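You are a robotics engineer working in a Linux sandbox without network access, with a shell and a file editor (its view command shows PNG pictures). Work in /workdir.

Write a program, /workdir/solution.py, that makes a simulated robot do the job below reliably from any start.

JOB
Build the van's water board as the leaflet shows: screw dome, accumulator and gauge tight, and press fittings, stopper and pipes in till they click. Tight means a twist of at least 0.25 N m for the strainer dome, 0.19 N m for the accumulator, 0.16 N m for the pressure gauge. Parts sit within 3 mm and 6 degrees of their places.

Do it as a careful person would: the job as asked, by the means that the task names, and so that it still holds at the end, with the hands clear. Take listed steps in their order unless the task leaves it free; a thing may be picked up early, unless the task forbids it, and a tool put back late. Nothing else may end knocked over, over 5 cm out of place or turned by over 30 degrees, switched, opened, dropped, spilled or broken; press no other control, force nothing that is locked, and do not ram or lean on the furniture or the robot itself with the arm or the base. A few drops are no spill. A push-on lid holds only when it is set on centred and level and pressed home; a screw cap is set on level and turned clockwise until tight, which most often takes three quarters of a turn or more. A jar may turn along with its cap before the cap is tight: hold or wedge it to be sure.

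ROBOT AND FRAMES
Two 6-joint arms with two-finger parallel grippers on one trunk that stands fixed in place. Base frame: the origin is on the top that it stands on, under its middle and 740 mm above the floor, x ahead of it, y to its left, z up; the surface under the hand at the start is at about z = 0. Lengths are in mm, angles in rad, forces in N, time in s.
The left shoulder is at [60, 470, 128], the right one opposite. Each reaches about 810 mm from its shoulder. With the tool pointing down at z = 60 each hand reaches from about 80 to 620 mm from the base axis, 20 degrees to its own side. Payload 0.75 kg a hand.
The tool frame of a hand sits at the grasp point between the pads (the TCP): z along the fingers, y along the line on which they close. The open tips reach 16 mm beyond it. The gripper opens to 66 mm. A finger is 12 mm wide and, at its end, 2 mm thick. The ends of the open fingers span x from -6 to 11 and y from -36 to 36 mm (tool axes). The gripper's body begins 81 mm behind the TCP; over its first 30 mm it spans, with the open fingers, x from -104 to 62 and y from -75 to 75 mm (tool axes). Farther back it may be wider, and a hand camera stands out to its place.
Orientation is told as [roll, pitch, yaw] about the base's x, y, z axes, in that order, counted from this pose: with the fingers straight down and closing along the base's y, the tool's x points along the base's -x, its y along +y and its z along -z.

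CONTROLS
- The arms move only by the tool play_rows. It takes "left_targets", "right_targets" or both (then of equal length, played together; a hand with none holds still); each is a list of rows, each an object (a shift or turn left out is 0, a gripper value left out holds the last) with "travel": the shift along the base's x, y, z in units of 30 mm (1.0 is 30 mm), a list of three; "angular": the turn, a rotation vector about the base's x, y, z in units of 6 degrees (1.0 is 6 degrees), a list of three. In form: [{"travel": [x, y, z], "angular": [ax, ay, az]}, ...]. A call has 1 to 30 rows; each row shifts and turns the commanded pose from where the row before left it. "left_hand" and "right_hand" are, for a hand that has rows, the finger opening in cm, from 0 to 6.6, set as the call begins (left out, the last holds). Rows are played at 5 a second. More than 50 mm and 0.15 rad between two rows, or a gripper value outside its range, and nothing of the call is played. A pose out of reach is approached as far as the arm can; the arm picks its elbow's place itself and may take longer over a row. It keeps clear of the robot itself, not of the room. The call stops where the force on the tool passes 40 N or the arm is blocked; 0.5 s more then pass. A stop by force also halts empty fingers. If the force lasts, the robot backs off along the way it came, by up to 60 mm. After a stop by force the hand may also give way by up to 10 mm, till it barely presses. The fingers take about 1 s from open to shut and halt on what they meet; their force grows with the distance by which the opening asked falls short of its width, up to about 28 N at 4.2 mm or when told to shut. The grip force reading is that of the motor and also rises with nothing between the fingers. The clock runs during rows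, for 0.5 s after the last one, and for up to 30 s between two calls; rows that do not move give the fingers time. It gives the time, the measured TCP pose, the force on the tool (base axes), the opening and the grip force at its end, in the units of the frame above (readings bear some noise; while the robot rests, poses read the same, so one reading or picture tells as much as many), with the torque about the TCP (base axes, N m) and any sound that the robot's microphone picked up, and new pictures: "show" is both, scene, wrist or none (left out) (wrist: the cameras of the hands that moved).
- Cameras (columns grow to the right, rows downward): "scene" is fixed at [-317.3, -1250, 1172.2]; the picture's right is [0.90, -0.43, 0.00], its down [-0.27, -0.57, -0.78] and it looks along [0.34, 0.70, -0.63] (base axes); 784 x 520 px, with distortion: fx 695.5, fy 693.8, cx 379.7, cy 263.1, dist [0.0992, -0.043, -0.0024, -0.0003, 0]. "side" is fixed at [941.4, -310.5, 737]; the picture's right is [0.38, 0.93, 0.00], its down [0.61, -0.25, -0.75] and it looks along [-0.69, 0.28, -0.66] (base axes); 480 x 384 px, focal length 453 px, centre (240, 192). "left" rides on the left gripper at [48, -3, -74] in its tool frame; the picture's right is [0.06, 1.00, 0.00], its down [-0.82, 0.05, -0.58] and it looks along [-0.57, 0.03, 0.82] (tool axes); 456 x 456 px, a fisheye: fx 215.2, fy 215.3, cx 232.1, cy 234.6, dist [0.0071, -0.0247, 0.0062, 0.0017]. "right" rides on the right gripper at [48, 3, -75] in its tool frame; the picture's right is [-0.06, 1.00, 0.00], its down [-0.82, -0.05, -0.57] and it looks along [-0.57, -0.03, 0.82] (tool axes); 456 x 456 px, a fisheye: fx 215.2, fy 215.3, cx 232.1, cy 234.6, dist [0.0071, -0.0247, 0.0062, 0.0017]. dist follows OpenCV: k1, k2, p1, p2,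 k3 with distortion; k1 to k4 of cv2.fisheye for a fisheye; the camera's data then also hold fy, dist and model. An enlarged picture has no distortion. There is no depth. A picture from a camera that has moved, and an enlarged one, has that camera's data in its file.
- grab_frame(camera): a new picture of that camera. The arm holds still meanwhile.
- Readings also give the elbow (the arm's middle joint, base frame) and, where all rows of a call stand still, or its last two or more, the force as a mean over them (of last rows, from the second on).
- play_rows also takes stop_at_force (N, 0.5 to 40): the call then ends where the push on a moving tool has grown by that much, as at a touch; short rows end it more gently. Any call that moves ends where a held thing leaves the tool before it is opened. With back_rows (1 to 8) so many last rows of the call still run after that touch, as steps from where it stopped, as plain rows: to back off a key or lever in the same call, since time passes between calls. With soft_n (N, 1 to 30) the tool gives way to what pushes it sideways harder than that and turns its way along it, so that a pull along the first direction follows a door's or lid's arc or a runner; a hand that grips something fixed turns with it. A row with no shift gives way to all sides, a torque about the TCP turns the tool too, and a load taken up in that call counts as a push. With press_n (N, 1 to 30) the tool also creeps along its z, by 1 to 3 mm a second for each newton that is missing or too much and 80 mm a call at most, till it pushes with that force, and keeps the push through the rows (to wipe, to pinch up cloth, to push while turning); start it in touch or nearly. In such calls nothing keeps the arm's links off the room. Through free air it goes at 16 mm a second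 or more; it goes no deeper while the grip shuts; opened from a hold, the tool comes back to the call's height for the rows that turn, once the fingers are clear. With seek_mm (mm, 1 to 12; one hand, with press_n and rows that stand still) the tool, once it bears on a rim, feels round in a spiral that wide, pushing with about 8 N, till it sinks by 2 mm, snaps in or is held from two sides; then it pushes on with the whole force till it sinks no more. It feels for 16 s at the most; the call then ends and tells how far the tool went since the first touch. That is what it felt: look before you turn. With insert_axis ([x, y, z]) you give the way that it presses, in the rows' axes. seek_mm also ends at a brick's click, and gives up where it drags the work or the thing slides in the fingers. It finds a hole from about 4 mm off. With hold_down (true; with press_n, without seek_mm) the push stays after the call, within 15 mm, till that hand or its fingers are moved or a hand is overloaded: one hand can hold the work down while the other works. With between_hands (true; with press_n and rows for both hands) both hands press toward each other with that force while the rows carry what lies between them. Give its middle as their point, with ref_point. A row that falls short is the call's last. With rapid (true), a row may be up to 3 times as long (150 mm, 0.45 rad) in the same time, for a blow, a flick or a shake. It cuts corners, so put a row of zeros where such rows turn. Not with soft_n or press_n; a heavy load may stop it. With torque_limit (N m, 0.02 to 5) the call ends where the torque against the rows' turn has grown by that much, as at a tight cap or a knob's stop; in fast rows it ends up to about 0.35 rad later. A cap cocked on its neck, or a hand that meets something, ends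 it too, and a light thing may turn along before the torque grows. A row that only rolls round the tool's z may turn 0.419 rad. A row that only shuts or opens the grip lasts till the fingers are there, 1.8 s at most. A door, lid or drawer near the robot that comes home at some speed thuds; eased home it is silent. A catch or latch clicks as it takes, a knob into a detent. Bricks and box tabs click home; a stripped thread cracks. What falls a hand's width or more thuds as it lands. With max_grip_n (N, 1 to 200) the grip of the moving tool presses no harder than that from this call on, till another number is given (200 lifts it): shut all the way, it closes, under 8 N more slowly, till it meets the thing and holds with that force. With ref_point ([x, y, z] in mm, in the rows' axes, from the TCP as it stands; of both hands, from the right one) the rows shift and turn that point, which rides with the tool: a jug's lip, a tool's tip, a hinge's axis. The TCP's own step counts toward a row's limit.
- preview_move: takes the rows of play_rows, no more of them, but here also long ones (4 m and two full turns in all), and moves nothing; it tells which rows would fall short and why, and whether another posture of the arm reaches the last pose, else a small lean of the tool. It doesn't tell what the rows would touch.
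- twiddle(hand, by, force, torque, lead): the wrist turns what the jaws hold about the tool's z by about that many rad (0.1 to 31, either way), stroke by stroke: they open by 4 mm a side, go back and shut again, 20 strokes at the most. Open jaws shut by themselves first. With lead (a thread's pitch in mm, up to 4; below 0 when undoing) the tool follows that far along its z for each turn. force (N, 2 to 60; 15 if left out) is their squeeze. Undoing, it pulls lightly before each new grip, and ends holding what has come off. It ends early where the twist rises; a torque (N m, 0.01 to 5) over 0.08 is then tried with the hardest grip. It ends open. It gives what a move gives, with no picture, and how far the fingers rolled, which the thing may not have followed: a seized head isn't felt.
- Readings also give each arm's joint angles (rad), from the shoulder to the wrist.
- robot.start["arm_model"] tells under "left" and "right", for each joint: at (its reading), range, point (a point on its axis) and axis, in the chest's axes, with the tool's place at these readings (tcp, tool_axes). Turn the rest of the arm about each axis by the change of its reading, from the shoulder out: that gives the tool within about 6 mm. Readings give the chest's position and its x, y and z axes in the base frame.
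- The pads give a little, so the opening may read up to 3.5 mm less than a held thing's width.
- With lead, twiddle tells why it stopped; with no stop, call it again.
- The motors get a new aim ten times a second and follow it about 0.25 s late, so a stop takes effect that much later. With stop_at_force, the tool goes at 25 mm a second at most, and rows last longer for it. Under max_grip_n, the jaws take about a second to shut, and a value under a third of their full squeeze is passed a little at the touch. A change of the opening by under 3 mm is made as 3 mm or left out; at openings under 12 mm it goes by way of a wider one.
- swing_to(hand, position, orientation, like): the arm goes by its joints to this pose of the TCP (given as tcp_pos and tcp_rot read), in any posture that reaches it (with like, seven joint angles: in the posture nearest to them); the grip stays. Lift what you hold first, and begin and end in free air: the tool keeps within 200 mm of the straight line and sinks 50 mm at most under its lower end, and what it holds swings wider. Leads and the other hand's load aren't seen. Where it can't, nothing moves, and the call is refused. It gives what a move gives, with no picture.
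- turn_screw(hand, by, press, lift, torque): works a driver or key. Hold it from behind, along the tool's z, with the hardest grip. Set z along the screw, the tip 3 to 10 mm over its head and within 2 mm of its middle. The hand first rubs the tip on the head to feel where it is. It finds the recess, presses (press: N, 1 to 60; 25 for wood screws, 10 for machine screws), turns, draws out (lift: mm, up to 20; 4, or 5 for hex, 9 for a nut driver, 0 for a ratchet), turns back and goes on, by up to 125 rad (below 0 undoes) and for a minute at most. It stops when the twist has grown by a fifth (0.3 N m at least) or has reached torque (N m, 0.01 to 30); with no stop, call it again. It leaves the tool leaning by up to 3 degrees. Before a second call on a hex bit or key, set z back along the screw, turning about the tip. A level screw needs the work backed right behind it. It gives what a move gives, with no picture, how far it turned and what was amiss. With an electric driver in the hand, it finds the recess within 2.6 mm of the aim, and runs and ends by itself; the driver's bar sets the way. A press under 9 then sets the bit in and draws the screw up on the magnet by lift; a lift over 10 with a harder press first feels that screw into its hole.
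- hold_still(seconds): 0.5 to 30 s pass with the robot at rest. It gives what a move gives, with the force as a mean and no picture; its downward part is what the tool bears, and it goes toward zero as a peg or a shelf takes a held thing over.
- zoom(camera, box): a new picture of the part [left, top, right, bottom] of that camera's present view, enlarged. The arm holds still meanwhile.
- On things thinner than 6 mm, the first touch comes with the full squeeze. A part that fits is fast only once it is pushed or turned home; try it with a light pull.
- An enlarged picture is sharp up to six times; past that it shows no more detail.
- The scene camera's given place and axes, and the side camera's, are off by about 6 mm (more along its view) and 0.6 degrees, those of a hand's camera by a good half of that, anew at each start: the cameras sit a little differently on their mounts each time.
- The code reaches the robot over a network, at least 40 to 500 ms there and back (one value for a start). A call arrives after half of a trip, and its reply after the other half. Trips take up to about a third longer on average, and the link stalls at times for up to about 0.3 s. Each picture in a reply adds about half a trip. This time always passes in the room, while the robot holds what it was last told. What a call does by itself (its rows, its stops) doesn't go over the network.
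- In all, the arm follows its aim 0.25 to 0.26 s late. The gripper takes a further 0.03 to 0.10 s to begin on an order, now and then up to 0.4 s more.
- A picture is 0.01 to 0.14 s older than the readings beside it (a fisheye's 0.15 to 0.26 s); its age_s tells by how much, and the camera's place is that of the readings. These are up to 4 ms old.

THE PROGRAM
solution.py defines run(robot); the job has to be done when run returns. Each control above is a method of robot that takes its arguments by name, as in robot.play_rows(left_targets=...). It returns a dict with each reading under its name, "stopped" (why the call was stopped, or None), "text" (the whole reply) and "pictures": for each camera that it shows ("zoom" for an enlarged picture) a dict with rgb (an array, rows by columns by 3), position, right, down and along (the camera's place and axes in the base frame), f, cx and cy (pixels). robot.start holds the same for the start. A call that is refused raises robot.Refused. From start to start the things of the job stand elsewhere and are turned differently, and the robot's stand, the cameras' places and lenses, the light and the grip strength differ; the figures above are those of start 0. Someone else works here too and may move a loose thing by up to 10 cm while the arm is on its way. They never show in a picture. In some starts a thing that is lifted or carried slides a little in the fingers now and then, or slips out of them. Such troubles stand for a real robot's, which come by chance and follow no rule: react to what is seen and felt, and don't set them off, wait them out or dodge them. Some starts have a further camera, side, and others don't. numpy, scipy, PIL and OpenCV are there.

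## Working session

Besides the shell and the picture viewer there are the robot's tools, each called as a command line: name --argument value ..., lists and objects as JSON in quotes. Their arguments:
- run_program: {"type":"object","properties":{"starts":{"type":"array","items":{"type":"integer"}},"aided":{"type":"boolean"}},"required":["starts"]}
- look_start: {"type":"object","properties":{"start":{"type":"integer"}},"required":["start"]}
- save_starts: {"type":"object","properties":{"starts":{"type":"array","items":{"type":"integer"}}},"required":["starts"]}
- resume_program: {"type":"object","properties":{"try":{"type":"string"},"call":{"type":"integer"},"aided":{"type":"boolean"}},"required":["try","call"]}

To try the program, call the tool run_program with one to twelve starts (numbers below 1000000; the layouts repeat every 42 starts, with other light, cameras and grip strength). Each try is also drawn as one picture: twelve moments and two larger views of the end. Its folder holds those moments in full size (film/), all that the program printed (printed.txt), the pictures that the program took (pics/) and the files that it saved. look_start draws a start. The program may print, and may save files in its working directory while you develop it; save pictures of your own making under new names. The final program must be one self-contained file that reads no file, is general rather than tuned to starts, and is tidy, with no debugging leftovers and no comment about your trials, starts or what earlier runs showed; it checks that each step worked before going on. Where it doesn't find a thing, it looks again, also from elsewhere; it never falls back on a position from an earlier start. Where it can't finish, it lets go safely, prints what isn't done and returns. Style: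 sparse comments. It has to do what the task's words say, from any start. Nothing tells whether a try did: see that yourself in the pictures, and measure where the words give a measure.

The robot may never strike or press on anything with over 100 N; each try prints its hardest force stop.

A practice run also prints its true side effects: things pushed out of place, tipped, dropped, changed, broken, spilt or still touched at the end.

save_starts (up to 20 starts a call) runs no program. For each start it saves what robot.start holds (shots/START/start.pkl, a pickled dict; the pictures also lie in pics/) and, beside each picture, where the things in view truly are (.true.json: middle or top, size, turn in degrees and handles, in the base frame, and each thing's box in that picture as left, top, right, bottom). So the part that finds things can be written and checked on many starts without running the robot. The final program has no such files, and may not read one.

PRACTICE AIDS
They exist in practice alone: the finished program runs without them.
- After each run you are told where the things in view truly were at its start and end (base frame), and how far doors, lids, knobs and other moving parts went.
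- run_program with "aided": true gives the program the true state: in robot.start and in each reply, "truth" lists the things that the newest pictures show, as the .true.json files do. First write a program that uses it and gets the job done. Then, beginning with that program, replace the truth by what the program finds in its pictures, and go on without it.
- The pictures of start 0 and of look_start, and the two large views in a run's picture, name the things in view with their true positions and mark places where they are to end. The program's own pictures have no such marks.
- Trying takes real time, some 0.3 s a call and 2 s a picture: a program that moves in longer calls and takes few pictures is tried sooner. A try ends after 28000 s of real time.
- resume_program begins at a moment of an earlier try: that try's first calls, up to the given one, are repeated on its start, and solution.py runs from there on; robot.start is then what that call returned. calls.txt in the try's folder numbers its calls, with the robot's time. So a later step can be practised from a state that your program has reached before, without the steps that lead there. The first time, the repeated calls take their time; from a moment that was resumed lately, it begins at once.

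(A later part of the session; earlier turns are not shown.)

```bash
cd /workdir; cat src/10_base.py src/60_arm.py
```

```text
"""Builds the van's water board. Lengths in mm, angles in rad; the world frame is that of the kit board."""
import contextlib
import copy
import itertools
import re
from typing import NamedTuple

import cv2
import numpy as np
from scipy.optimize import least_squares
from scipy.sparse.csgraph import dijkstra
from scipy.spatial import ConvexHull
from scipy.spatial.transform import Rotation

# ---------------------------------------------------------------- geometry

X, Y, Z = np.eye(3)


def unit(v):
    v = np.asarray(v, float)
    return v / (np.linalg.norm(v, axis=-1, keepdims=True) + 1e-12)


def norm(v):
    return np.linalg.norm(v, axis=-1)


def angle(a, b):
    return np.arccos(np.clip(np.sum(unit(a) * unit(b), -1), -1, 1))


def rot(v):
    v = np.array(v, float)
    return Rotation.from_rotvec(v.reshape(-1, 3)).as_matrix().reshape(v.shape + (3,))


def rotvec(R):
    return Rotation.from_matrix(R.reshape(-1, 3, 3)).as_rotvec().reshape(R.shape[:-1])


def grid(*axes):
    return np.stack(np.meshgrid(*axes, indexing="ij"), -1).reshape(-1, len(axes)).astype(float)


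def compass(n):
    return np.arange(n) * 2 * np.pi / n


def spin(axis, a):
    """Rotation matrices about one coordinate axis (0, 1 or 2)."""
    a = np.asarray(a, float)
    i, j = (axis + 1) % 3, (axis + 2) % 3
    R = np.zeros(a.shape + (3, 3))
    R[..., axis, axis] = 1
    R[..., i, i] = R[..., j, j] = np.cos(a)
    R[..., j, i] = np.sin(a)
    R[..., i, j] = -np.sin(a)
    return R


def between(a, b):
    """The shortest rotation that takes direction a to direction b."""
    axis = np.cross(a, b)
    if norm(axis) < 1e-9:
        axis = np.cross(a, X if abs(unit(a)[0]) < 0.9 else Y)
    return rot(unit(axis) * angle(a, b))


def pose(R, p):
    R, p = np.asarray(R, float), np.asarray(p, float)
    T = np.zeros(np.broadcast_shapes(R.shape[:-2], p.shape[:-1]) + (4, 4))
    T[..., :3, :3], T[..., :3, 3], T[..., 3, 3] = R, p, 1
    return T


def at(p, axis=Z):
    return pose(between(Z, np.asarray(axis, float)), p)


def shifted(T, d):
    return pose(T[..., :3, :3], T[..., :3, 3] + d)


def nudged(T, d):
    """T shifted by d[:3] and turned about its own origin by the rotation vector d[3:]."""
    return pose(rot(d[..., 3:]) @ T[..., :3, :3], T[..., :3, 3] + d[..., :3])


def gap(A, B):
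    """The nudge that takes pose B to pose A."""
    turn = A[..., :3, :3] @ np.swapaxes(B[..., :3, :3], -1, -2)
    return np.concatenate([A[..., :3, 3] - B[..., :3, 3], rotvec(turn)], -1)


def inv(T):
    return np.linalg.inv(T)


def apply(T, P):
    return np.asarray(P, float) @ np.swapaxes(T[..., :3, :3], -1, -2) + (
        T[:3, 3] if T.ndim == 2 else T[..., None, :3, 3])


# ---------------------------------------------------------------- the arms

UPPER_ARM, FOREARM, HAND = np.array([59.55, 0, 300]), 300.0, 199.8
FLANGE = np.array([[0, 0, 1.0], [0, 1, 0], [-1, 0, 0]])
DOWN = np.diag([-1.0, 1.0, -1.0])
JOINT_LOW = np.array([-1.6, -1.7, 0.27, -2.8, 0.28, -2.95])
JOINT_HIGH = np.array([2.4, 1.18, 2.85, 2.8, 2.12, 2.95])
LOADED = np.eye(6)[[1, 2, 4]]
OPEN = 66.0
# Expected size of the model's errors: joint zeros, sag of three joints, place of the base, camera mount.
ERROR_SPREAD = np.r_[[0.05] * 6, [0.015] * 3, 10, 50, 3, [3] * 3, [0.007] * 3]
MODEL_NOISE = np.r_[[0.6] * 3, [0.002] * 3]
POSE_NOISE, JOINT_NOISE = np.r_[[0.1] * 3, [0.0008] * 3], 0.0006
# A joint is a spring (N mm per rad) that droops under the arm's weight and sticks within its play.
STIFFNESS = np.array([185, 185, 185, 120, 120, 20]) * 1e3
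DROOP = np.array([0, 17.2, 8.8, 0, 2.7, 0]) / 1e3
PLAY, PLAY_BY_LOAD = np.array([[5.3, 4, 6.9, 1.7, 1.4, 4.6], [0, 6, 0, 0, 0, 0]]) / 1e3

FINGER = Hull([(x, y, z) for z, xs, ys in ((16.5, (-3.5, 8), (0, 2)), (-35, (-23, 22), (4, 26)),
                                           (-50, (-29, 29), (5.4, 27.5)), (-75, (-20, 20), (6, 27.5)))
               for x in xs for y in ys], BLACK)
PALM = [Box((-20, 20), (-76, 76), (-99, -62), BLACK), Box((-38, 20), (-25, 25), (-135, -86), BLACK),
        Hull([(x, y, z) for x, z in ((-103, -96), (-117, -116), (-117, -140), (-30, -140), (-30, -118), (-62, -113))
              for y in (-24, 24)], BLACK)]
CAMERA_BOX = Box((41, 62), (-11, 11), (-125, -73), BLACK)
HAND_HUB = Lathe([(0, -215), (38, -215, BLACK), (38, -130, BLACK), (0, -130, BLACK)])
LINK = Lathe([(0, -30), (50, -30, BLACK), (50, 330, BLACK), (0, 330, BLACK)])
FOOT = Lathe([(113, 0), (113, 6, BLACK), (75, 6, BLACK), (75, 150, BLACK), (0, 150, BLACK)])
MAST = Lathe([(52, 0), (52, 50, GREY), (35, 50, GREY), (35, 130, BLACK), (0, 130, BLACK)])
POLE = Lathe([(35, 0), (35, 800, BLACK)])


def dots(hull, step):
    return np.r_[hull.skin(step)[0], hull.lines[0][::int(step)], hull.points]


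FINGER_DOTS = np.r_[[p for p in dots(FINGER, 3) if p[2] > 6], [p for p in dots(FINGER, 9) if p[2] > -62]]
PALM_DOTS = np.concatenate([dots(solid, 14) for solid in PALM + [CAMERA_BOX]])


def aim(place, heading, tilt=0.0, roll=0.0):
    """A tool pose that points down, but leans by tilt toward the heading."""
    return pose(spin(2, heading) @ spin(1, -np.asarray(tilt)) @ DOWN @ spin(2, roll), place)


def backed(T, distance):
    return shifted(T, -distance * T[..., :3, 2])


def jaws(width):
    return pose(np.eye(3), Y * width / 2), pose(np.diag([1, -1, 1]), -Y * width / 2)


def loads(q):
    """How hard the arm's weight turns each joint."""
    pitch = q[..., 1] + q[..., 2] - np.pi / 2
    hand = np.cos(pitch) * np.cos(q[..., 4]) - np.sin(pitch) * np.sin(q[..., 4]) * np.cos(q[..., 3])
    wrist = np.cos(pitch) * np.cos(q[..., 4]) * np.cos(q[..., 3]) - np.sin(pitch) * np.sin(q[..., 4])
    elbow = np.cos(pitch) + 0.2 * hand
    return np.stack([np.sin(q[..., 1] + 0.2) + 0.6 * elbow, elbow, 0.3 * wrist], -1) @ LOADED


class Trouble(Exception):
    """A step did not go as planned."""


class FellShort(Trouble):
    """An arm did not reach a pose."""


class Stalled(Trouble):
    """A turn met the torque that was asked for."""


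class Arm:
    """One arm. Joint angles are always as read; tool() and solve() allow for the errors found so far."""

    def __init__(self, robot, name, state):
        self.robot, self.name, self.state = robot, name, state
        self.sign = -1 if name == "left" else 1
        self.errors = np.zeros(len(ERROR_SPREAD))
        self.doubt = np.diag(ERROR_SPREAD ** 2)
        self.sightings, self.mishaps = [], []
        self.held = self.hold = None
        self.mount = inv(self.read_pose()) @ View(robot.start["pictures"][name]).T
        self.order = self.q

    def read(self, what):
        return np.array(self.state[f"{self.name}_{what}"], float)

    def read_pose(self):
        return pose(Rotation.from_euler("xyz", self.read("tcp_rot")).as_matrix() @ DOWN, self.read("tcp_pos"))

    @property
    def q(self):
        """The joint angles, sharpened by the finer reading of the tool's pose."""
        q = self.read("joint angles")[[0, 1, 3, 4, 5, 6]]
        J = self.jacobian(q, self.nominal)
        weighted = J.T / POSE_NOISE ** 2
        return q + inv(weighted @ J + np.eye(6) / JOINT_NOISE ** 2) @ weighted @ gap(self.read_pose(), self.nominal(q))

    @property
    def width(self):
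        return float(self.read("grip_width"))

    @property
    def torque(self):
        """The torque against a clockwise turn of the hand."""
        return -self.read("torque") @ self.read_pose()[:3, 2]

    @property
    def T(self):
        return self.tool(self.q)

    @property
    def shoulder(self):
        return [60, -470 * self.sign, 128] + self.errors[9:12]

    def heading(self, place):
        return np.arctan2(place[1] - self.shoulder[1], place[0] - self.shoulder[0])

    @staticmethod
    def offsets(q, errors):
        return errors[..., :6] + loads(q) * (errors[..., 6:9] @ LOADED)

    def chain(self, q, errors):
        """The tool's pose and the elbow's place."""
        q = q + self.offsets(q, errors)
        R = spin(2, self.sign * q[..., 0]) @ spin(1, q[..., 1])
        elbow = [60, -470 * self.sign, 128] + errors[..., 9:12] + R @ UPPER_ARM
        R = R @ spin(1, q[..., 2] - np.pi / 2)
        wrist = elbow + R[..., 0] * FOREARM
        R = R @ spin(0, self.sign * q[..., 3]) @ spin(1, q[..., 4]) @ spin(0, self.sign * q[..., 5])
        return pose(R @ FLANGE, wrist + R[..., 0] * HAND), elbow

    def tool(self, q):
        return self.chain(q, self.errors)[0]

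    def nominal(self, q):
        return self.chain(q, np.zeros_like(self.errors))[0]

    @staticmethod
    def jacobian(q, model):
        return gap(model(q + 1e-4 * np.eye(6)), model(q)).T / 1e-4

    def lens_mount(self, errors):
        return nudged(self.mount, errors[..., 12:])

    def solve(self, T):
        """Joint angles for tool poses, and how far they stay within their ranges (below 0: out of reach)."""
        wrist = T[..., :3, 3] - HAND * T[..., :3, 2] - self.shoulder
        upper, crook = norm(UPPER_ARM), np.arctan2(UPPER_ARM[0], UPPER_ARM[2])
        heading = np.arctan2(wrist[..., 1], wrist[..., 0])
        bend = np.arccos(np.clip((norm(wrist) ** 2 - upper ** 2 - FOREARM ** 2) / (2 * upper * FOREARM), -1, 1))
        lean = (np.arctan2(norm(wrist[..., :2]), wrist[..., 2])
                - np.arctan2(FOREARM * np.sin(bend), upper + FOREARM * np.cos(bend)))
        M = spin(1, np.pi / 2 - lean - bend) @ spin(2, -heading) @ T[..., :3, :3] @ FLANGE.T
        q = np.stack([self.sign * heading, lean - crook, bend + crook, self.sign * np.arctan2(M[..., 1, 0], -M[..., 2, 0]),
                      np.arccos(np.clip(M[..., 0, 0], -1, 1)), self.sign * np.arctan2(M[..., 0, 1], M[..., 0, 2])], -1)
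        q = q - self.offsets(q - self.errors[:6], self.errors)
        return q, np.minimum(q - JOINT_LOW, JOINT_HIGH - q).min(-1)

    def camera(self, q):
        """The camera's poses at these joint angles, and their change with each of the model's errors."""
        trials = (self.errors + 1e-3 * np.r_[np.zeros((1, len(self.errors))), np.diag(ERROR_SPREAD)])[:, None]
        poses = self.chain(q, trials)[0] @ self.lens_mount(trials)
        return poses[0], np.moveaxis(gap(poses[1:], poses[0]), 0, -1) / (1e-3 * ERROR_SPREAD)

    def calibrate(self, T, information):
        """Refits the model to all camera poses seen so far, most closely to those near the present posture."""
        self.sightings.append((self.q, T, inv(information + 1e-6 * np.eye(6))))
        q, seen, blur = map(np.array, zip(*self.sightings))
        remoteness = 1.5 - 1.3 * np.exp(-norm(q - q[-1]) / 0.4 - np.arange(len(q))[::-1] / 8)
        weights = inv(blur + remoteness[:, None, None] ** 2 * np.diag(MODEL_NOISE ** 2))
        for round_ in range(5):
            model, J = self.camera(q)
            miss = gap(seen, model)
            misfit = np.einsum("ni,nij,nj->n", miss, weights, miss) * (round_ > 1)
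            weighted = np.swapaxes(J, 1, 2) @ weights / (1 + misfit / 40)[:, None, None]
            self.doubt = inv((weighted @ J).sum(0) + np.diag(ERROR_SPREAD ** -2))
            self.errors += self.doubt @ (np.einsum("nij,nj->i", weighted, miss) - self.errors / ERROR_SPREAD ** 2)

    def hand_solids(self):
        return [FINGER.placed(self.T @ jaw) for jaw in jaws(self.width)] + [solid.placed(self.T) for solid in PALM]

    def link_solids(self):
        T, elbow = self.chain(self.q, self.errors)
        wrist = T[:3, 3] - HAND * T[:3, 2]
        return [LINK.placed(at(self.shoulder, elbow - self.shoulder)), LINK.placed(at(elbow, wrist - elbow))]

    def solids(self):
        return self.hand_solids() + self.link_solids() + [CAMERA_BOX.placed(self.T), HAND_HUB.placed(self.T)]

    @staticmethod
    def finger_room(T, width, obstacles, cap):
        points = FINGER_DOTS + Y * np.reshape(width, (-1, 1, 1)) / 2
        return nearest(obstacles, apply(T, np.concatenate([points, points * [1, -1, 1]], 1)), cap).min(1)

    def body_room(self, q, obstacles, cap):
        T, elbow = self.chain(q, self.errors)
        forearm = T[:, :3, 3] - HAND * T[:, :3, 2] - elbow
        bones = np.concatenate([elbow[:, None] + np.linspace(0, 1, 8)[:, None] * forearm[:, None],
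                                apply(T, Z * [[-145], [-172]])], 1)
        return np.min([nearest(obstacles, points, cap + margin).min(1) - margin
                       for points, margin in ((apply(T, PALM_DOTS), 6), (bones, 48))], 0)

    def room(self, q, obstacles, cap):
        """The least gap, up to cap, between the obstacles and the arm with what it holds."""
        T = self.tool(q)
        room = np.minimum(self.finger_room(T, self.width, obstacles, cap), self.body_room(q, obstacles, cap))
        if self.held:
            room = np.minimum(room, nearest(obstacles, apply(T @ self.hold, self.held.shell), cap).min(1))
        return room

    def risk(self, q):
        """A cost for postures that bring the fingers near the arm's base, or are like one in which a step failed."""
        room = norm(apply(self.nominal(q), [[0, 35, -29], [0, -35, -29]]) - [65, -470 * self.sign, 45]).min(-1) - 136
        return np.clip(2 - room / 10, 0, 4) ** 2 + sum(4 * np.exp(-norm((q - bad) * [8, 8, 8, 3, 3, 2]) ** 2 / 4)
                                                       for bad in self.mishaps)

    @contextlib.contextmanager
    def trying(self, T):
        try:
            yield
        except Trouble:
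            self.mishaps.append(self.solve(T)[0])
            raise

    def play(self, nudges, width=None, **options):
        """Plays rows, given as nudges in the frame of the readings."""
        rows = [{"travel": (d[:3] / 30).tolist(), "angular": (np.degrees(d[3:]) / 6).tolist()} for d in nudges]
        if width is not None:
            options[f"{self.name}_hand"] = float(np.clip(width, 0, OPEN)) / 10
        for first in range(0, len(rows), 30):
            self.state.update(self.robot.play_rows(**{f"{self.name}_targets": rows[first:first + 30]}, **options))
            self.state["sounds"] += re.findall(r"heard: (.*)", self.state["text"])
            stopped, text = self.state["stopped"], self.state["text"]
            if stopped or "out of reach" in text:
                self.order = self.q + DROOP * loads(self.q)
            if self.held:
                self.held.T = self.T @ self.hold
                if "left the tool" in text or self.width < 2:
                    self.held.seen, self.held = False, None
                    raise Trouble("it slipped out of the fingers")
            if stopped:
                raise (Stalled if "torque" in stopped else Trouble)(stopped)
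            if "out of reach" in text:
                raise FellShort("the arm fell short")

    def grip(self, width, force=200):
        if abs(width - self.width) > 1.5:
            self.play(np.zeros((2 if width else 5, 6)), width, max_grip_n=force)

    def command(self, orders, **options):
        """Moves the springs' points of rest through these joint angles."""
        orders = np.array([self.order, *orders])
        poses = self.nominal(orders - DROOP * loads(orders))
        moves = gap(poses[1:], poses[:-1])
        pieces = np.maximum(norm(moves[:, :3]) / 48, norm(moves[:, 3:]) / 0.145).astype(int) + 1
        self.order = orders[-1]
        self.play([*np.repeat(moves / pieces[:, None], pieces, 0), np.zeros(6)], **options)

    def steps(self, stations, step):
        """Joint angles at most step mm apart that lead from the present ones through the stations."""
        stations = np.array([self.q, *stations])
        fine = np.concatenate([np.linspace(a, b, 40) for a, b in zip(stations, stations[1:])])
        poses = self.nominal(fine)
        moves = gap(poses[1:], poses[:-1])
        effort = np.r_[0, np.cumsum(np.max([norm(moves[:, :3]) / step, norm(moves[:, 3:]) / min(0.135, step / 100),
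                                            np.abs(np.diff(fine, axis=0)).max(1) / 0.25], 0))]
        marks = np.linspace(0, effort[-1], int(effort[-1]) + 2)
        return np.stack([np.interp(marks, effort, joint) for joint in fine.T], 1)

    def follow(self, stations, step=40, push=None):
        """Goes through the stations, leading each joint by its play. With push (N, downward) a touch is expected."""
        path = self.steps(stations, step)
        play = PLAY + PLAY_BY_LOAD * np.abs(loads(path))
        leans = [np.clip((self.order - path[0]) / play[0], -1, 1)]
        for change in np.diff(path, axis=0):
            leans.append(np.clip(leans[-1] + change / 0.0005, -1, 1))
        self.command((path + play * leans)[1:] + self.strain(push or 0))
        if push is None:
            miss = self.q - path[-1]
            self.order = self.order + miss - np.clip(miss * 0.6, -0.002, 0.002)

    def strain(self, push):
        return -push * self.jacobian(self.q, self.tool)[2] / STIFFNESS

    def press(self, push):
        """Builds up a downward push where the tool stands."""
        self.command(np.linspace(self.order, self.q + self.strain(push), 5)[1:])

    def twist(self, by, **options):
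        """Turns the hand clockwise."""
        self.command(self.order + np.linspace(0, by * self.sign * np.eye(6)[5], int(by / 0.135) + 2)[1:], **options)

    def wind_up(self, torque):
        """Turns the hand on by small steps until it bears that torque at rest. Tells whether it came to that."""
        for _ in range(24):
            self.twist(np.clip(torque - self.torque, 0.1, 0.3) * 1e3 / STIFFNESS[5])
            if self.torque > torque:
                return True
        return False

    def glide(self, T, step=10, push=None):
        """Moves the tool to T in a straight line."""
        way = gap(T, self.T)
        share = np.linspace(0, 1, int(norm(way[:3]) / 10 + norm(way[3:]) / 0.05) + 2)[1:, None]
        self.follow(self.solve(nudged(self.T, share * way))[0], step, push)

    def reach(self, T, within=1.0, step=10):
        """Glides to T until the tool, or the end of what it holds, is within so many mm of its place."""
        point = self.hold[:3, 3] if self.held else np.zeros(3)
        for _ in range(4):
            self.glide(T, step)
            miss = norm((apply(T, point) - apply(self.T, point)) * [1, 1, 0.6])
            if miss < within:
                break
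        return miss
```

```bash
cd /workdir; cat src/70_cell.py src/75_plan.py
```

```text
# ---------------------------------------------------------------- the work cell

LEAFLET = Hull([(x, y, z) for x, z in ((0, 0), (135, 266), (140, 266), (193, 0)) for y in (-210, 210)], WHITE, blur=1.0)
LEAFLET.coat = [values[LEAFLET.skin(14)[1][:, 0] < -0.5] for values in LEAFLET.skin(14)]
ANY_LEAFLET = Hull([(x, y, z) for x, z in ((480, 0), (615, 266), (735, 266), (735, 0)) for y in (-400, 400)], WHITE)
# Places (x, distance from the middle, z), tilts and rolls of a hand that looks over its half of the bench.
SURVEY = [(340, 90, 210, 0.25, 0.9), (190, 130, 200, 0, -0.5), (230, 300, 190, -0.25, 0.7),
          (490, 250, 230, 0.2, -1.2), (470, 440, 210, 0, 1.5), (290, 430, 190, -0.1, 0)]


class Fit(NamedTuple):
    merit: float
    share: float
    support: float
    T: np.ndarray


class Cell:
    """What is known about the bench, and the moves and looks that keep to it."""

    def __init__(self, robot):
        self.robot = robot
        self.state = dict(robot.start, sounds=[])
        self.arms = [Arm(robot, name, self.state) for name in ("left", "right")]
        self.parts = {part.name: part for part in kit()}
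        self.leaflet = None

    def other(self, arm):
        return self.arms[arm is self.arms[0]]

    def fixtures(self):
        mast = np.mean([arm.errors[9:12] for arm in self.arms], 0) * [1, 1, 0]
        return ([FOOT.placed(at(arm.shoulder * [1, 1, 0])) for arm in self.arms]
                + [MAST.placed(at(mast)), POLE.placed(at(mast + Z * 60, (-0.35, 0, 1)))])

    def known(self, but=()):
        return [part for part in self.parts.values() if part.T is not None and part not in but]

    def scene(self, but=()):
        return SCENERY + self.fixtures() + self.known(but) + ([self.leaflet] if self.leaflet else [])

    def obstacles(self, but=()):
        return GROUND + [WALL, self.leaflet or ANY_LEAFLET] + self.fixtures() + self.known(but)

    def look(self, arm, picture=None):
        """A picture from the arm's camera, placed by the board's edges; it also improves the arm's model."""
        view = View(picture or self.robot.grab_frame(camera=arm.name)["pictures"][arm.name])
        (expected,), (J,) = arm.camera(arm.q[None])
        doubt = J @ arm.doubt @ J.T + np.diag((2 * MODEL_NOISE) ** 2)
        view.T = expected
        view.hide(arm.hand_solids() + arm.link_solids() + self.other(arm).solids())
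        scene = self.scene()
        unsure = np.trace(doubt[:3, :3]) + 250 ** 2 * np.trace(doubt[3:, 3:]) > 5 ** 2
        for widen in (1, 2, 1) if unsure else (0, 16):
            view.T = expected
            if widen:
                align_camera(view, scene, doubt * widen)
            view.balance(scene)
            view.share, information = locate_camera(view, LANDMARKS, scene, inv(doubt * max(widen, 4)),
                                                    (10, 6, 3, 2) if widen else (5, 2))
            if view.share > 0.55:
                arm.calibrate(view.T, information)
                break
        view.T = arm.camera(arm.q[None])[0][0]
        if arm.held:
            arm.held.T = arm.T @ arm.hold
        return view

    def evidence(self, views, but=()):
        veils = self.fixtures() + self.known(but) + ([self.leaflet] if self.leaflet else [])
        return [Evidence(view, SCENERY, veils) for view in views]

    def find_leaflet(self, views):
        def from_numbers(v):
            return pose(spin(2, v[..., 2]), v * [1, 1, 0])

        evidence = self.evidence(views)
        leaflet = LEAFLET.placed(from_numbers(climb(lambda v: weigh(LEAFLET, from_numbers(v), evidence)[0],
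                                                    [505, 0, 0], np.diag([20, 90, 0.04]) ** 2, 8, 56)))
        if refine(leaflet, views, self.scene(), looseness(leaflet, [9, 9, 1], [0.002, 0.002, 0.04]), (8, 4, 3)) > 0.2:
            self.leaflet = leaflet

    def find(self, part, views, places=None):
        """Looks for the part in the views, near the places or anywhere. Tells whether it was found."""
        evidence = self.evidence(views, but=[part])
        poses = np.array([T for place in places or likely_places(part, evidence, 5 if part.key == YELLOW else 3)
                          for T in search_near(part, place, evidence, 0.2 * part.reach)]).reshape(-1, 4, 4)
        rough = weigh(part, poses, evidence)[0]
        fits = []
        for k in np.argsort(-rough)[:6]:
            if rough[k] > 0.5 * rough.max():
                guess = part.placed(poses[k])
                best = sorted(evidence, key=lambda e: -e.weigh(part, poses[k][None])[1, 0])[:5]
                fits.append(self.fit(part, poses[k], best, looseness(guess, 4, 0.15), (4, 2, 2)))
        return self.accept(part, fits)

    def fit(self, part, T, evidence, spread, searches):
        guess = part.placed(T)
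        share = refine(guess, [e.view for e in evidence], self.scene(but=[part]), spread, searches)
        support, area = weigh(part, guess.T[None], evidence)[:, 0]
        twins = [twin for twin in self.parts.values() if twin.kind == part.kind and twin is not part]
        share *= all(weigh(twin, guess.T[None], evidence)[0, 0] <= support for twin in twins)
        sunk = max(dropped(part, guess.T)[2, 3] - guess.T[2, 3] - 2, 0) * (guess.centre[2] < 45)
        return Fit(support / np.sqrt(area + 1) * share ** 2 / (1 + min(sunk, 6) / 3), share,
                   support / (area + 50) / part.opacity ** 1.5, guess.T)

    def accept(self, part, fits):
        best = max(fits, key=lambda fit: fit.merit, default=None)
        part.seen = best is not None and best.share > 0.4 and best.support > 0.5
        if part.seen:
            part.T = best.T
        return part.seen

    def track(self, part, views, shift=2.0, turn=0.05, also=()):
        """Tells whether the part is about where it was, or at one of the other poses, and sharpens its pose."""
        evidence, spread = self.evidence(views, but=[part]), looseness(part, shift, turn)
        return self.accept(part, [self.fit(part, T, evidence, spread, (10, 5, 2, 2)) for T in (part.T, *also)])

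    def measure(self, arm, views):
        """Finds how the held part sits in the fingers, in which it may have slid or swung."""
        def slid(v):
            return arm.T @ nudged(np.eye(4), v @ np.eye(6)[[0, 2, 4]]) @ arm.hold

        part = arm.held
        evidence = self.evidence(views, but=[part])
        slide = climb(lambda v: weigh(part, slid(v), evidence)[0], np.zeros(3), np.diag([5, 5, 0.25]) ** 2, 6, 70)
        to_world = np.kron(np.eye(2), arm.T[:3, :3])
        spread = to_world @ looseness(part.placed(arm.hold), [2, 0.7, 2], [0.015, 0.06, 0.015], np.zeros(3)) @ to_world.T
        kept, moved = (self.fit(part, T, evidence, spread, (10, 5, 2, 2)) for T in (part.T, slid(slide)))
        best = moved if moved.merit > 1.2 * max(kept.merit, 0) else kept
        if best.share < 0.25:
            raise Trouble("it does not show in the hand")
        part.T, arm.hold = best.T, inv(arm.T) @ best.T
        return kept, moved

    def survey(self):
        """Looks over the whole bench and finds the loose parts."""
        views = []
        for arm in self.arms:
            self.park(self.other(arm))
            for x, y, z, tilt, roll in SURVEY[::-arm.sign]:
                place = np.array([x, -arm.sign * y, z]) + RANDOM.uniform(-20, 20, 3) * [1, 1, 0] * bool(self.leaflet)
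                with contextlib.suppress(Trouble):
                    self.travel(arm, arm.solve(aim(place, arm.heading(place), tilt, -arm.sign * roll))[0])
                    views.append(self.look(arm))
        if not self.leaflet:
            self.find_leaflet(views)
        loose = [part for part in self.parts.values() if not part.done]
        for part in loose:
            part.T = None
        for part in loose:
            self.find(part, views)

    def inspect(self, arm, place, distance, views, but=()):
        """Adds to the views a picture of the place, if it can take one from a new side."""
        heading, dip, away = grid(compass(16), (0.5, 0.7, 0.9, 1.1, 1.3), distance + np.array([0, 40, 90])).T
        sight = spin(2, heading) @ spin(1, dip) @ X
        eyes = place - sight * away[:, None]
        tools = aim(eyes, heading, np.pi / 2 - dip - 0.25)
        q, slack = arm.solve(shifted(tools, -tools[:, :3, :3] @ arm.mount[:3, 3]))
        cost = away / 100 + sum(2 * (sight @ unit(place - view.eye)) ** 2 for view in views) + norm(q - arm.q) / 10
        usable = (slack > 0.05) & (eyes[:, 2] > 0.85 * distance)
        screens = self.other(arm).solids() + self.obstacles(but)
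        for k in np.flatnonzero(usable)[np.argsort(cost[usable])]:
            depth = cast(screens, eyes[k], unit(place + grid((-10, 10), (-10, 10), (0, 20)) - eyes[k]))[0]
            if (depth > away[k] - 25).mean() > 0.7 and arm.room(q[k:k + 1], screens + self.known(), 25)[0] > 22:
                with contextlib.suppress(Trouble):
                    self.travel(arm, q[k])
                    return views + [self.look(arm)]
        return views

    def search(self, part):
        """Looks for a part again: first round the place where it was last, then everywhere."""
        if part.T is not None:
            place, views = np.r_[part.centre[:2], 25], []
            arm = min(self.arms, key=lambda arm: norm(arm.shoulder - place))
            self.park(self.other(arm))
            arm.grip(OPEN)
            for distance in (260, 260, 230):
                views = self.inspect(arm, place, distance, views, but=[part])
            if views and self.find(part, views):
                return
        self.survey()
        if not part.seen:
            raise Trouble("it is not to be seen")

    def route(self, arm, goal):
        """Joint stations that lead the arm to the goal clear of everything, or None."""
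        obstacles = self.obstacles(but=[arm.held]) + self.other(arm).solids()
        start = arm.q
        ends = arm.room(np.array([start, goal]), obstacles, 25)

        def free(stations):
            stations = [start, *stations]
            way = np.concatenate([np.linspace(a, b, int(norm((b - a) * [30, 30, 25, 12, 12, 7])) + 2)
                                  for a, b in zip(stations, stations[1:])])
            tools = arm.tool(way)
            places, wrists = tools[:, :3, 3], backed(tools, HAND)[:, :3, 3]
            outreach = norm((wrists - arm.shoulder)[:, :2])
            if outreach.min() < min(110, outreach[0], outreach[-1]) - 15:
                return False
            need = np.minimum(20, np.min([end - 1 + 0.15 * norm(places - p) for end, p in zip(ends, places[[0, -1]])], 0))
            return all((arm.room(way[k::4], obstacles, 21) >= need[k::4]).all()
                       for k in range(min(4, len(way))))

        def raised(q, by):
            return q + by * np.array([0, -1, 0, 0, 0, 0])

        plans = [[goal]] + [[raised(start, a), raised(goal, b), goal]
                            for a, b in sorted(itertools.product((0, 0.15, 0.3, 0.5), repeat=2), key=sum)[1:]]
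        for spread in np.linspace(0.1, 0.7, 80):
            shares = np.sort(RANDOM.uniform(-0.2, 1.2, (2, 6)).clip(0, 1), axis=0)
            detour = start + shares * (goal - start) + RANDOM.normal(0, spread, (2, 6)) * [0.5, 0.5, 0.5, 1, 1, 0]
            plans.append([*np.clip(raised(detour, spread), JOINT_LOW, JOINT_HIGH), goal])
        return next(filter(free, plans), None)

    def travel(self, arm, goal, tries=3):
        stations = self.route(arm, np.clip(goal, JOINT_LOW, JOINT_HIGH))
        if stations is None:
            raise Trouble(f"no clear way for the {arm.name} arm")
        try:
            arm.follow(stations, step=28 if arm.held else 38)
        except FellShort:
            if tries == 1:
                raise
            self.travel(arm, goal, tries - 1)

    def park(self, arm):
        home = np.array([-0.1, -0.25, 1.5, 0, 1.7, arm.q[5]])
        if np.abs(arm.q - home).max() > 0.25:
            self.travel(arm, home)


# ---------------------------------------------------------------- choosing grasps

# Where the pads may meet a part: (height along its axis, offset from it, thickness, cost).
HANDLES = {
    "seal": [(2, 24.4, 5.2, 0), (2, -24.4, 5.2, 0)],
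    "screen": [(32, 0, 29.5, 0), (24, 0, 29, 0.2)],
    "dome": [(30, 0, 52, 0)],
    "accumulator": [(68, 0, 56, 0), (52, 0, 56, 0.4), (86, 0, 56, 0.3)],
    "gauge": [(35, 0, 42, 0)],
    "fitting": [(47, 0, 24, 0), (37, 0, 23.5, 0.2), (27, 0, 24, 1.0), (4, 0, 12, 2.0)],
    "stopper": [(29, 0, 21.6, 0), (24, 0, 21.6, 0.4), (4, 0, 12, 2.0)],
    "pipe": [(54, 0, 12, 0), (40, 0, 12, 0.3)],
}
REVERSIBLE, STEADY = ("seal", "screen"), ("seal", "screen", "dome")
SPINS = compass(24)
APPROACH, LIFT = 45.0, 32.0
LEG_COST = 2.0
HAND_CORNERS = np.concatenate([solid.points for solid in [FINGER, CAMERA_BOX] + PALM])


def upright(T):
    """The same pose of a turned part, but with its y level."""
    axis = T[:3, 2]
    return pose(spin(2, np.arctan2(axis[1], axis[0])) @ spin(1, angle(axis, Z)), T[:3, 3])


def reversed_pose(part):
    return part.T @ pose(spin(0, np.pi), Z * part.length)


def cramp(room, slack):
    return 4 / (np.clip(room, 0, 9) + 1) + 5 / slack


class Grasps:
    """All the ways to hold a part, by its sides or by its ends, apart from the turn about its axis."""

    def __init__(self, part):
        ways = []
        for depth in (12, 14) if part.kind == "seal" else (0, 6, 9):
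            for height, offset, span, cost in HANDLES[part.kind]:
                tools = backed(aim([0, offset, height], 0, compass(36)), depth)
                gaps = Arm.finger_room(shifted(tools, 2 * Z), span + 3, [part.placed(np.eye(4))], 1)
                ways += [(tool, span, cost + (depth / 12) ** 2) for tool in tools[gaps > -abs(offset)]]
            if part.length < OPEN - 5:
                tools = backed(aim(part.middle, 0, np.pi / 2, [-np.pi / 2, np.pi / 2]), depth + abs(offset))
                ways += [(tool, part.length, 2 + (depth / 12) ** 2) for tool in tools]
        self.poses, self.span, self.cost = map(np.array, zip(*ways))

    def tools(self, T):
        return upright(T) @ pose(spin(2, SPINS), np.zeros(3)) @ self.poses[:, None]


class Station:
    """A pose of a part, with the cost of holding it there for one arm, by grasp and turn."""

    def __init__(self, grasps, arm, T, rise):
        self.grasps, self.arm, self.T, self.rise = grasps, arm, T, rise
        self.checked = np.zeros(len(grasps.cost), bool)
        tools = grasps.tools(T)
        tilt = angle(tools[..., :3, 2], -Z)
        cant = np.abs(tools[..., 2, 1])
        headroom = (tools[..., 2, :3] @ HAND_CORNERS.T).min(-1) + tools[..., 2, 3]
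        self.costs = np.where((tilt < 1.3) & (cant < 0.75) & (headroom > -1.5),
                              tilt ** 2 + 5 * cant ** 2 + grasps.cost[:, None] / 2, np.inf)
        self.cramp = cramp(headroom, 18)
        self.costs += self.cramp
        self.widths = np.zeros(tilt.shape)
        able = np.isfinite(self.costs)
        tools = tools[able]
        q, slack = arm.solve(np.array([tools, backed(tools, APPROACH), shifted(tools, Z * rise)]))
        self.costs[able] += np.where(slack.min(0) > 0, 0.05 / (np.abs(slack.min(0)) + 0.03) + arm.risk(q[0]), np.inf)

    def check(self, obstacles, wanted, leeway):
        """Adds the cost of tight room to the wanted grasps, and picks their openings."""
        grasp, turn = np.nonzero(np.isfinite(self.costs) & (wanted & ~self.checked)[:, None])
        self.checked |= wanted
        for batch in np.array_split(np.arange(len(grasp)), len(grasp) // 300 + 1) if len(grasp) else ():
            where = grasp[batch], turn[batch]
            tools, span = self.grasps.tools(self.T)[where], self.grasps.span[where[0]]
            widths = np.minimum(span + np.array([[18], [12], [7]]), OPEN)
            room = np.array([self.arm.finger_room(tools, width, obstacles, 9) for width in widths]) + leeway
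            choice = np.minimum(room, (widths - span) / 2 * 0.8).round(1).argmax(0), np.arange(len(span))
            self.widths[where], room = widths[choice], room[choice]
            for way in (backed(tools, 12), backed(tools, 28), shifted(tools, Z * self.rise / 2)):
                room = np.minimum(room, self.arm.finger_room(way, widths[choice], obstacles, 9) + leeway)
            for way in (tools, backed(tools, APPROACH), shifted(tools, Z * self.rise)):
                if (room > 0).any():
                    room[room > 0] = np.minimum(room[room > 0],
                                                self.arm.body_room(self.arm.solve(way[room > 0])[0], obstacles, 9))
            self.costs[where] += np.where(room > 0, cramp(room, widths[choice] - span) - self.cramp[where], np.inf)

    def hold(self, grasp):
        turn = self.costs[grasp].argmin()
        return Hold(self.arm, self.T, self.grasps.tools(self.T)[grasp, turn], self.grasps.span[grasp],
                    self.widths[grasp, turn])


class Hold(NamedTuple):
    arm: Arm
    T: np.ndarray
    tool: np.ndarray
    span: float
    opening: float


def resting_poses(part, obstacles):
    """Poses on free and level ground in which a part can be put down between two grasps."""
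    spots = grid(np.arange(100, 481, 20), np.arange(-400, 401, 20), [0])
    spots[:, 2] = ground(spots)
    around = spots[:, None] + spin(2, compass(12)) @ X * (part.reach + 12)
    room = nearest(obstacles[2:], spots + Z * 15, 80) - part.reach - 12
    room[(np.abs(ground(around) - spots[:, 2:]).max(1) > 1) | (spots[:, 2] > MAT_TOP + 1)] = 0
    poses = []
    while room.max() > 0:
        spot = spots[(room - (room <= 0) * 100 - np.abs(spots[:, 1]) / 50).argmax()]
        room[norm(spots - spot) < 130] = 0
        if part.kind in STEADY:
            poses.append(dropped(part, posed(part, spot, 0, 0)))
        if part.kind != "dome":
            poses += list(dropped(part, posed(part, spot, compass(8), 0.85 if part.kind == "seal" else np.pi / 2)))
    return poses


def way_out(part, neighbours):
    """The direction in which a part is lifted: straight up, unless that takes a neighbour along."""
    ways = np.r_[[Z], *(spin(2, compass(12)) @ spin(1, lean) @ Z for lean in (0.5, 0.8, 1.1))]
    swept = apply(part.T, part.shell) + ways[:, None, None] * np.linspace(5, LIFT, 6)[:, None, None]
    overlap = -nearest(neighbours, swept, 1).min(2).clip(None, 0).mean(1)
    return ways[(overlap + 2 * angle(ways, Z)).argmin()]


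def plan(part, goal, rise, arms, obstacles, leeway=0):
    """The first leg of the best way to bring a part to its goal: how it is taken up and how it is put down.
    The fingers may brush what is near by leeway mm."""
    grasps = Grasps(part)
    starts = [part.T] + [reversed_pose(part)] * (part.kind in REVERSIBLE)
    nodes = [[Station(grasps, arm, goal, rise) for arm in arms]]
    for poses, enough in ((starts, 13), (resting_poses(part, obstacles), np.inf)):
        nodes += [[Station(grasps, arm, T, LIFT) for arm in arms] for T in poses]
        while True:
            costs = np.array([[station.costs.min(1) for station in node] for node in nodes], np.float32)
            costs = costs.reshape(len(nodes), -1)
            legs = np.array([(costs + row).min(1) for row in costs]) + LEG_COST
            total, onward = dijkstra(legs, indices=0, return_predecessors=True)
            way = [1 + total[1:1 + len(starts)].argmin()]
            if not total[way[0]] < enough:
                break
            used = []
            while way[-1]:
                way.append(onward[way[-1]])
                choices = costs[way[-2:]].sum(0).reshape(len(arms), -1)
                side = choices.min(1).argmin()
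                used += [(nodes[k][side], choices[side]) for k in way[-2:]]
            if all(station.checked[choices.argmin()] for station, choices in used):
                return [station.hold(choices.argmin()) for station, choices in used[:2]]
            for station, choices in used:
                station.check(obstacles, choices < choices.min() + 1, leeway)
    return plan(part, goal, rise, arms, obstacles, leeway + 2) if leeway < 4 else None
```

```bash
cd /workdir; cat tmp/x_log.py; cat tmp/show.sh; grep -n -E "INSTALL|!!|END" runs/022_start7/dbg.txt | cut -c1-200
```

```text
import pickle,time,os,re,traceback,builtins
def print(*a,**k):
    builtins.print(*(a if 'file' in k else [str(x)[:70] for x in a]),**k)
    if 'file' not in k: log('!!',*a)
from PIL import Image
np.set_printoptions(linewidth=200,suppress=True,precision=2)
START=int(re.search(r'start(\d+)',os.getcwd()).group(1))
DBG=open('dbg.txt','w')
def fmt(x):
    if isinstance(x,np.ndarray): return '['+' '.join(fmt(v) for v in x)+']'
    if isinstance(x,(float,np.floating)): return ('%.2f'%x).replace('0.','.') if abs(x)<.995 else '%.1f'%x
    return str(x)
def log(*a): print(*[fmt(x) for x in a if not(isinstance(x,str) and not x)],file=DBG,flush=True)
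class Spy:
    def __init__(s,r): s.r=r; s.start=r.start; s.Refused=r.Refused; s.n=0; s.last=r.start
    def __getattr__(s,k):
        def f(**a): s.n+=1; s.last=getattr(s.r,k)(**a); return s.last
        return f
_init=Cell.__init__
def init(self,robot): _init(self,Spy(robot)); CELL[:]=[self]
Cell.__init__=init; CELL=[]
_play=Arm.play
def play(self,nudges,width=None,**k):
    try: _play(self,nudges,width,**k)
    finally:
        s=self.state; T=self.T
        extra=[l[:260] for l in s['text'].split('\n') if not re.match(r'(t:|left_|right_|chest|left joints|right joints|stops so|stopped:)',l)]
        log(f"  #{self.robot.n} t{s['t']:.0f} {self.name[0]}{len(nudges)}",*(('tip',self.held.T[:3,3],self.held.axis[:2]) if self.held else (T[:3,3],np.degrees(angle(T[:3,2],-Z)))),'F',np.int32(self.read('wrist_force').round()),*(('w',self.width,float(self.read('grasp_force'))) if width is not None or self.held else ()),*extra,self.q if extra and 'reach' in extra[0] else '')
Arm.play=play
_look=Cell.look; NV=[0]
def pack(v):
    v=copy.copy(v); v.rgb=cv2.imencode('.png',np.uint8(np.round(v.rgb*255/v.white)))[1]; v.usable=cv2.imencode('.png',np.uint8(v.usable))[1]; return dict(v.__dict__)
def look(self,arm,picture=None):
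    e=arm.camera(arm.q[None])[0][0]; v=_look(self,arm,picture); NV[0]+=1; v.n=NV[0]
    log(f'  look{NV[0]} {arm.name[0]}',v.share,gap(v.T,e)[:3])
    pickle.dump(dict(view=pack(v),parts={n:p.T for n,p in self.parts.items()},done=[n for n,p in self.parts.items() if p.done],tool=arm.T,width=arm.width,arm=arm.name,held=[(a.held and a.held.name,a.hold) for a in self.arms],leaflet=self.leaflet and self.leaflet.T,errors=[a.errors for a in self.arms],cal=[(a.doubt,a.sightings,a.mount) for a in self.arms],state={k:x for k,x in self.state.items() if k not in('pictures','truth','arm_model')},truth=self.robot.last.get('truth')),open(f'v{NV[0]}.pkl','wb'))
    return v
Cell.look=look
NS=[0]
def snap(c,P,tag,size=130):
    for cam in ('side','scene'):
        if cam not in c.robot.start['pictures']: continue
        v=View(c.robot.start['pictures'][cam]); Q=np.asarray(P,float)-Y*np.mean([a.errors[10] for a in c.arms]); u,w=v.project(Q); h=size/2*v.focal[0]/norm(Q-v.eye)
        try: r=c.robot.zoom(camera=cam,box=[int(u-h*1.25),int(w-h),int(u+h*1.25),int(w+h)])
        except c.robot.Refused as e: continue
        Image.fromarray(r['pictures']['zoom']['rgb']).save(f'z{NS[0]:02d}_{tag}.png'); break
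    NS[0]+=1
def wrap(cls,name,before=None,after=None):
    f=getattr(cls,name)
    def g(self,*a,**k):
        x=before(self,*a,**k) if before else None; r=f(self,*a,**k)
        if after: after(self,r,x,*a,**k)
        return r
    setattr(cls,name,g)
for _n in ('pick','set_down','hover','search','push_down','push_home','screw','install','check'):
    if hasattr(Job,_n): wrap(Job,_n,lambda s,p,*a,_n=_n,**k: log(_n.upper(),p.name,*((a[0].arm.name,'tilt',np.degrees(angle(a[0].tool[:3,2],-Z)),'at',apply(inv(a[0].T),a[0].tool[:3,3])[2],'open',a[0].opening,a[0].T[:3,3],a[0].T[:3,2]) if a and isinstance(a[0],Hold) else ())))
wrap(Job,'measure',lambda s,a,v,*x:a.hold,lambda s,r,h,a,v,*x:log(' hold',[w.n for w in v],*[np.array(f[:3]) for f in r],gap(a.hold,h)*[1,1,1,57,57,57]))
wrap(Job,'accept',lambda s,p,f:p.T,lambda s,r,T,p,f:log(' seen' if r else ' UNSEEN',p.name,*((p.centre,p.axis) if r else ()),*(('moved',p.centre-apply(T,p.middle)) if r and T is not None else ()),*[np.array(x[:3]) for x in sorted(f,key=lambda x:-x.merit)[:2]]))
wrap(Arm,'twist',None,lambda s,r,x,*a,**k:log('  twist',*a,'M',s.torque))
def yaws(s): return [(t['name'][:9],t['yaw']) for t in s.robot.grab_frame(camera=s.name).get('truth',[]) if norm(np.array(t['centre'][:2])-s.T[:2,3]+[0,s.errors[10]])<30 and re.search('r dome|accu|gauge',t['name'])]
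_wu=Arm.wind_up
def wind_up(s,m):
    if 'truth' not in s.robot.start: return _wu(s,m)
    log('WIND',m,yaws(s),np.degrees(s.q[5])); r=_wu(s,m); log('WIND',r,yaws(s),np.degrees(s.q[5]))
    if r:
        for _ in range(4): s.twist(.005)
        log('WIND+',yaws(s),np.degrees(s.q[5]))
    return r
Arm.wind_up=wind_up
class Abort(BaseException): pass
NT=[0]; T0=time.time()
def _after(s,r,x,p):
    log('END',p.name,p.done,'real',int(time.time()-T0),'cpu',int(time.process_time()))
    if not p.done: raise Abort
wrap(Job,'install',None,_after)
def _lg(s):
    NT[0]+=1
    if NT[0]>MAXT: raise Abort
wrap(Job,'let_go',_lg); MAXT=7
def run(robot):
    try: Job(robot).build()
    except Abort: builtins.print('ABORT')
wrap(Arm,'press',lambda s,p:log('  press',p))
def restore(robot,run,v):
    d=pickle.load(open(f'/workdir/runs/{run}/v{v}.pkl','rb')); s0=pickle.load(open(f'/workdir/shots/{START%42}/start.pkl','rb')); robot.start={**s0,**robot.start,'pictures':s0['pictures']}
    c=Job(robot); c.leaflet=LEAFLET.placed(d['leaflet'])
    for n,T in d['parts'].items(): c.parts[n].T=T; c.parts[n].seen=True; c.parts[n].done=n in d['done']
    for a,e,(h,H) in zip(c.arms,d['errors'],d['held']): a.errors=e; a.held=h and c.parts[h]; a.hold=H
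    for a,x in zip(c.arms,d.get('cal',())): a.doubt,a.sightings,a.mount=x
    return c
#!/bin/bash
# show.sh run from [to] [width]
awk -v a="$2" -v b="${3:-@@@}" 'on&&$0~b{exit} $0~a{on=1} on' /workdir/runs/$1/dbg.txt | sed -E 's/^ +//' | cut -c1-${4:-200}
3:INSTALL seal
94:END seal True real 316 cpu 37
95:INSTALL screen
127:END screen True real 375 cpu 40
128:INSTALL dome
135:!! dome: it is not where it was
278:END dome True real 774 cpu 45
279:INSTALL accumulator
538:END accumulator True real 1391 cpu 50
539:INSTALL gauge
855:END gauge True real 2200 cpu 72
856:INSTALL blue fitting
917:END blue fitting True real 2322 cpu 78
918:INSTALL green fitting
976:END green fitting True real 2440 cpu 82
977:INSTALL red fitting
1014:END red fitting True real 2518 cpu 85
1015:INSTALL stopper
1091:END stopper True real 2635 cpu 92
1092:INSTALL blue pipe
1128:END blue pipe True real 2700 cpu 95
1129:INSTALL green pipe
1167:END green pipe True real 2768 cpu 97
1168:INSTALL red pipe
1281:!! red pipe: it does not go in
1327:!! red pipe: no grasp has room
1363:!! red pipe: no grasp has room
1399:!! red pipe: no grasp has room
1435:!! red pipe: no grasp has room
1471:!! red pipe: it is not to be seen
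1500:!! red pipe: it is not to be seen
```

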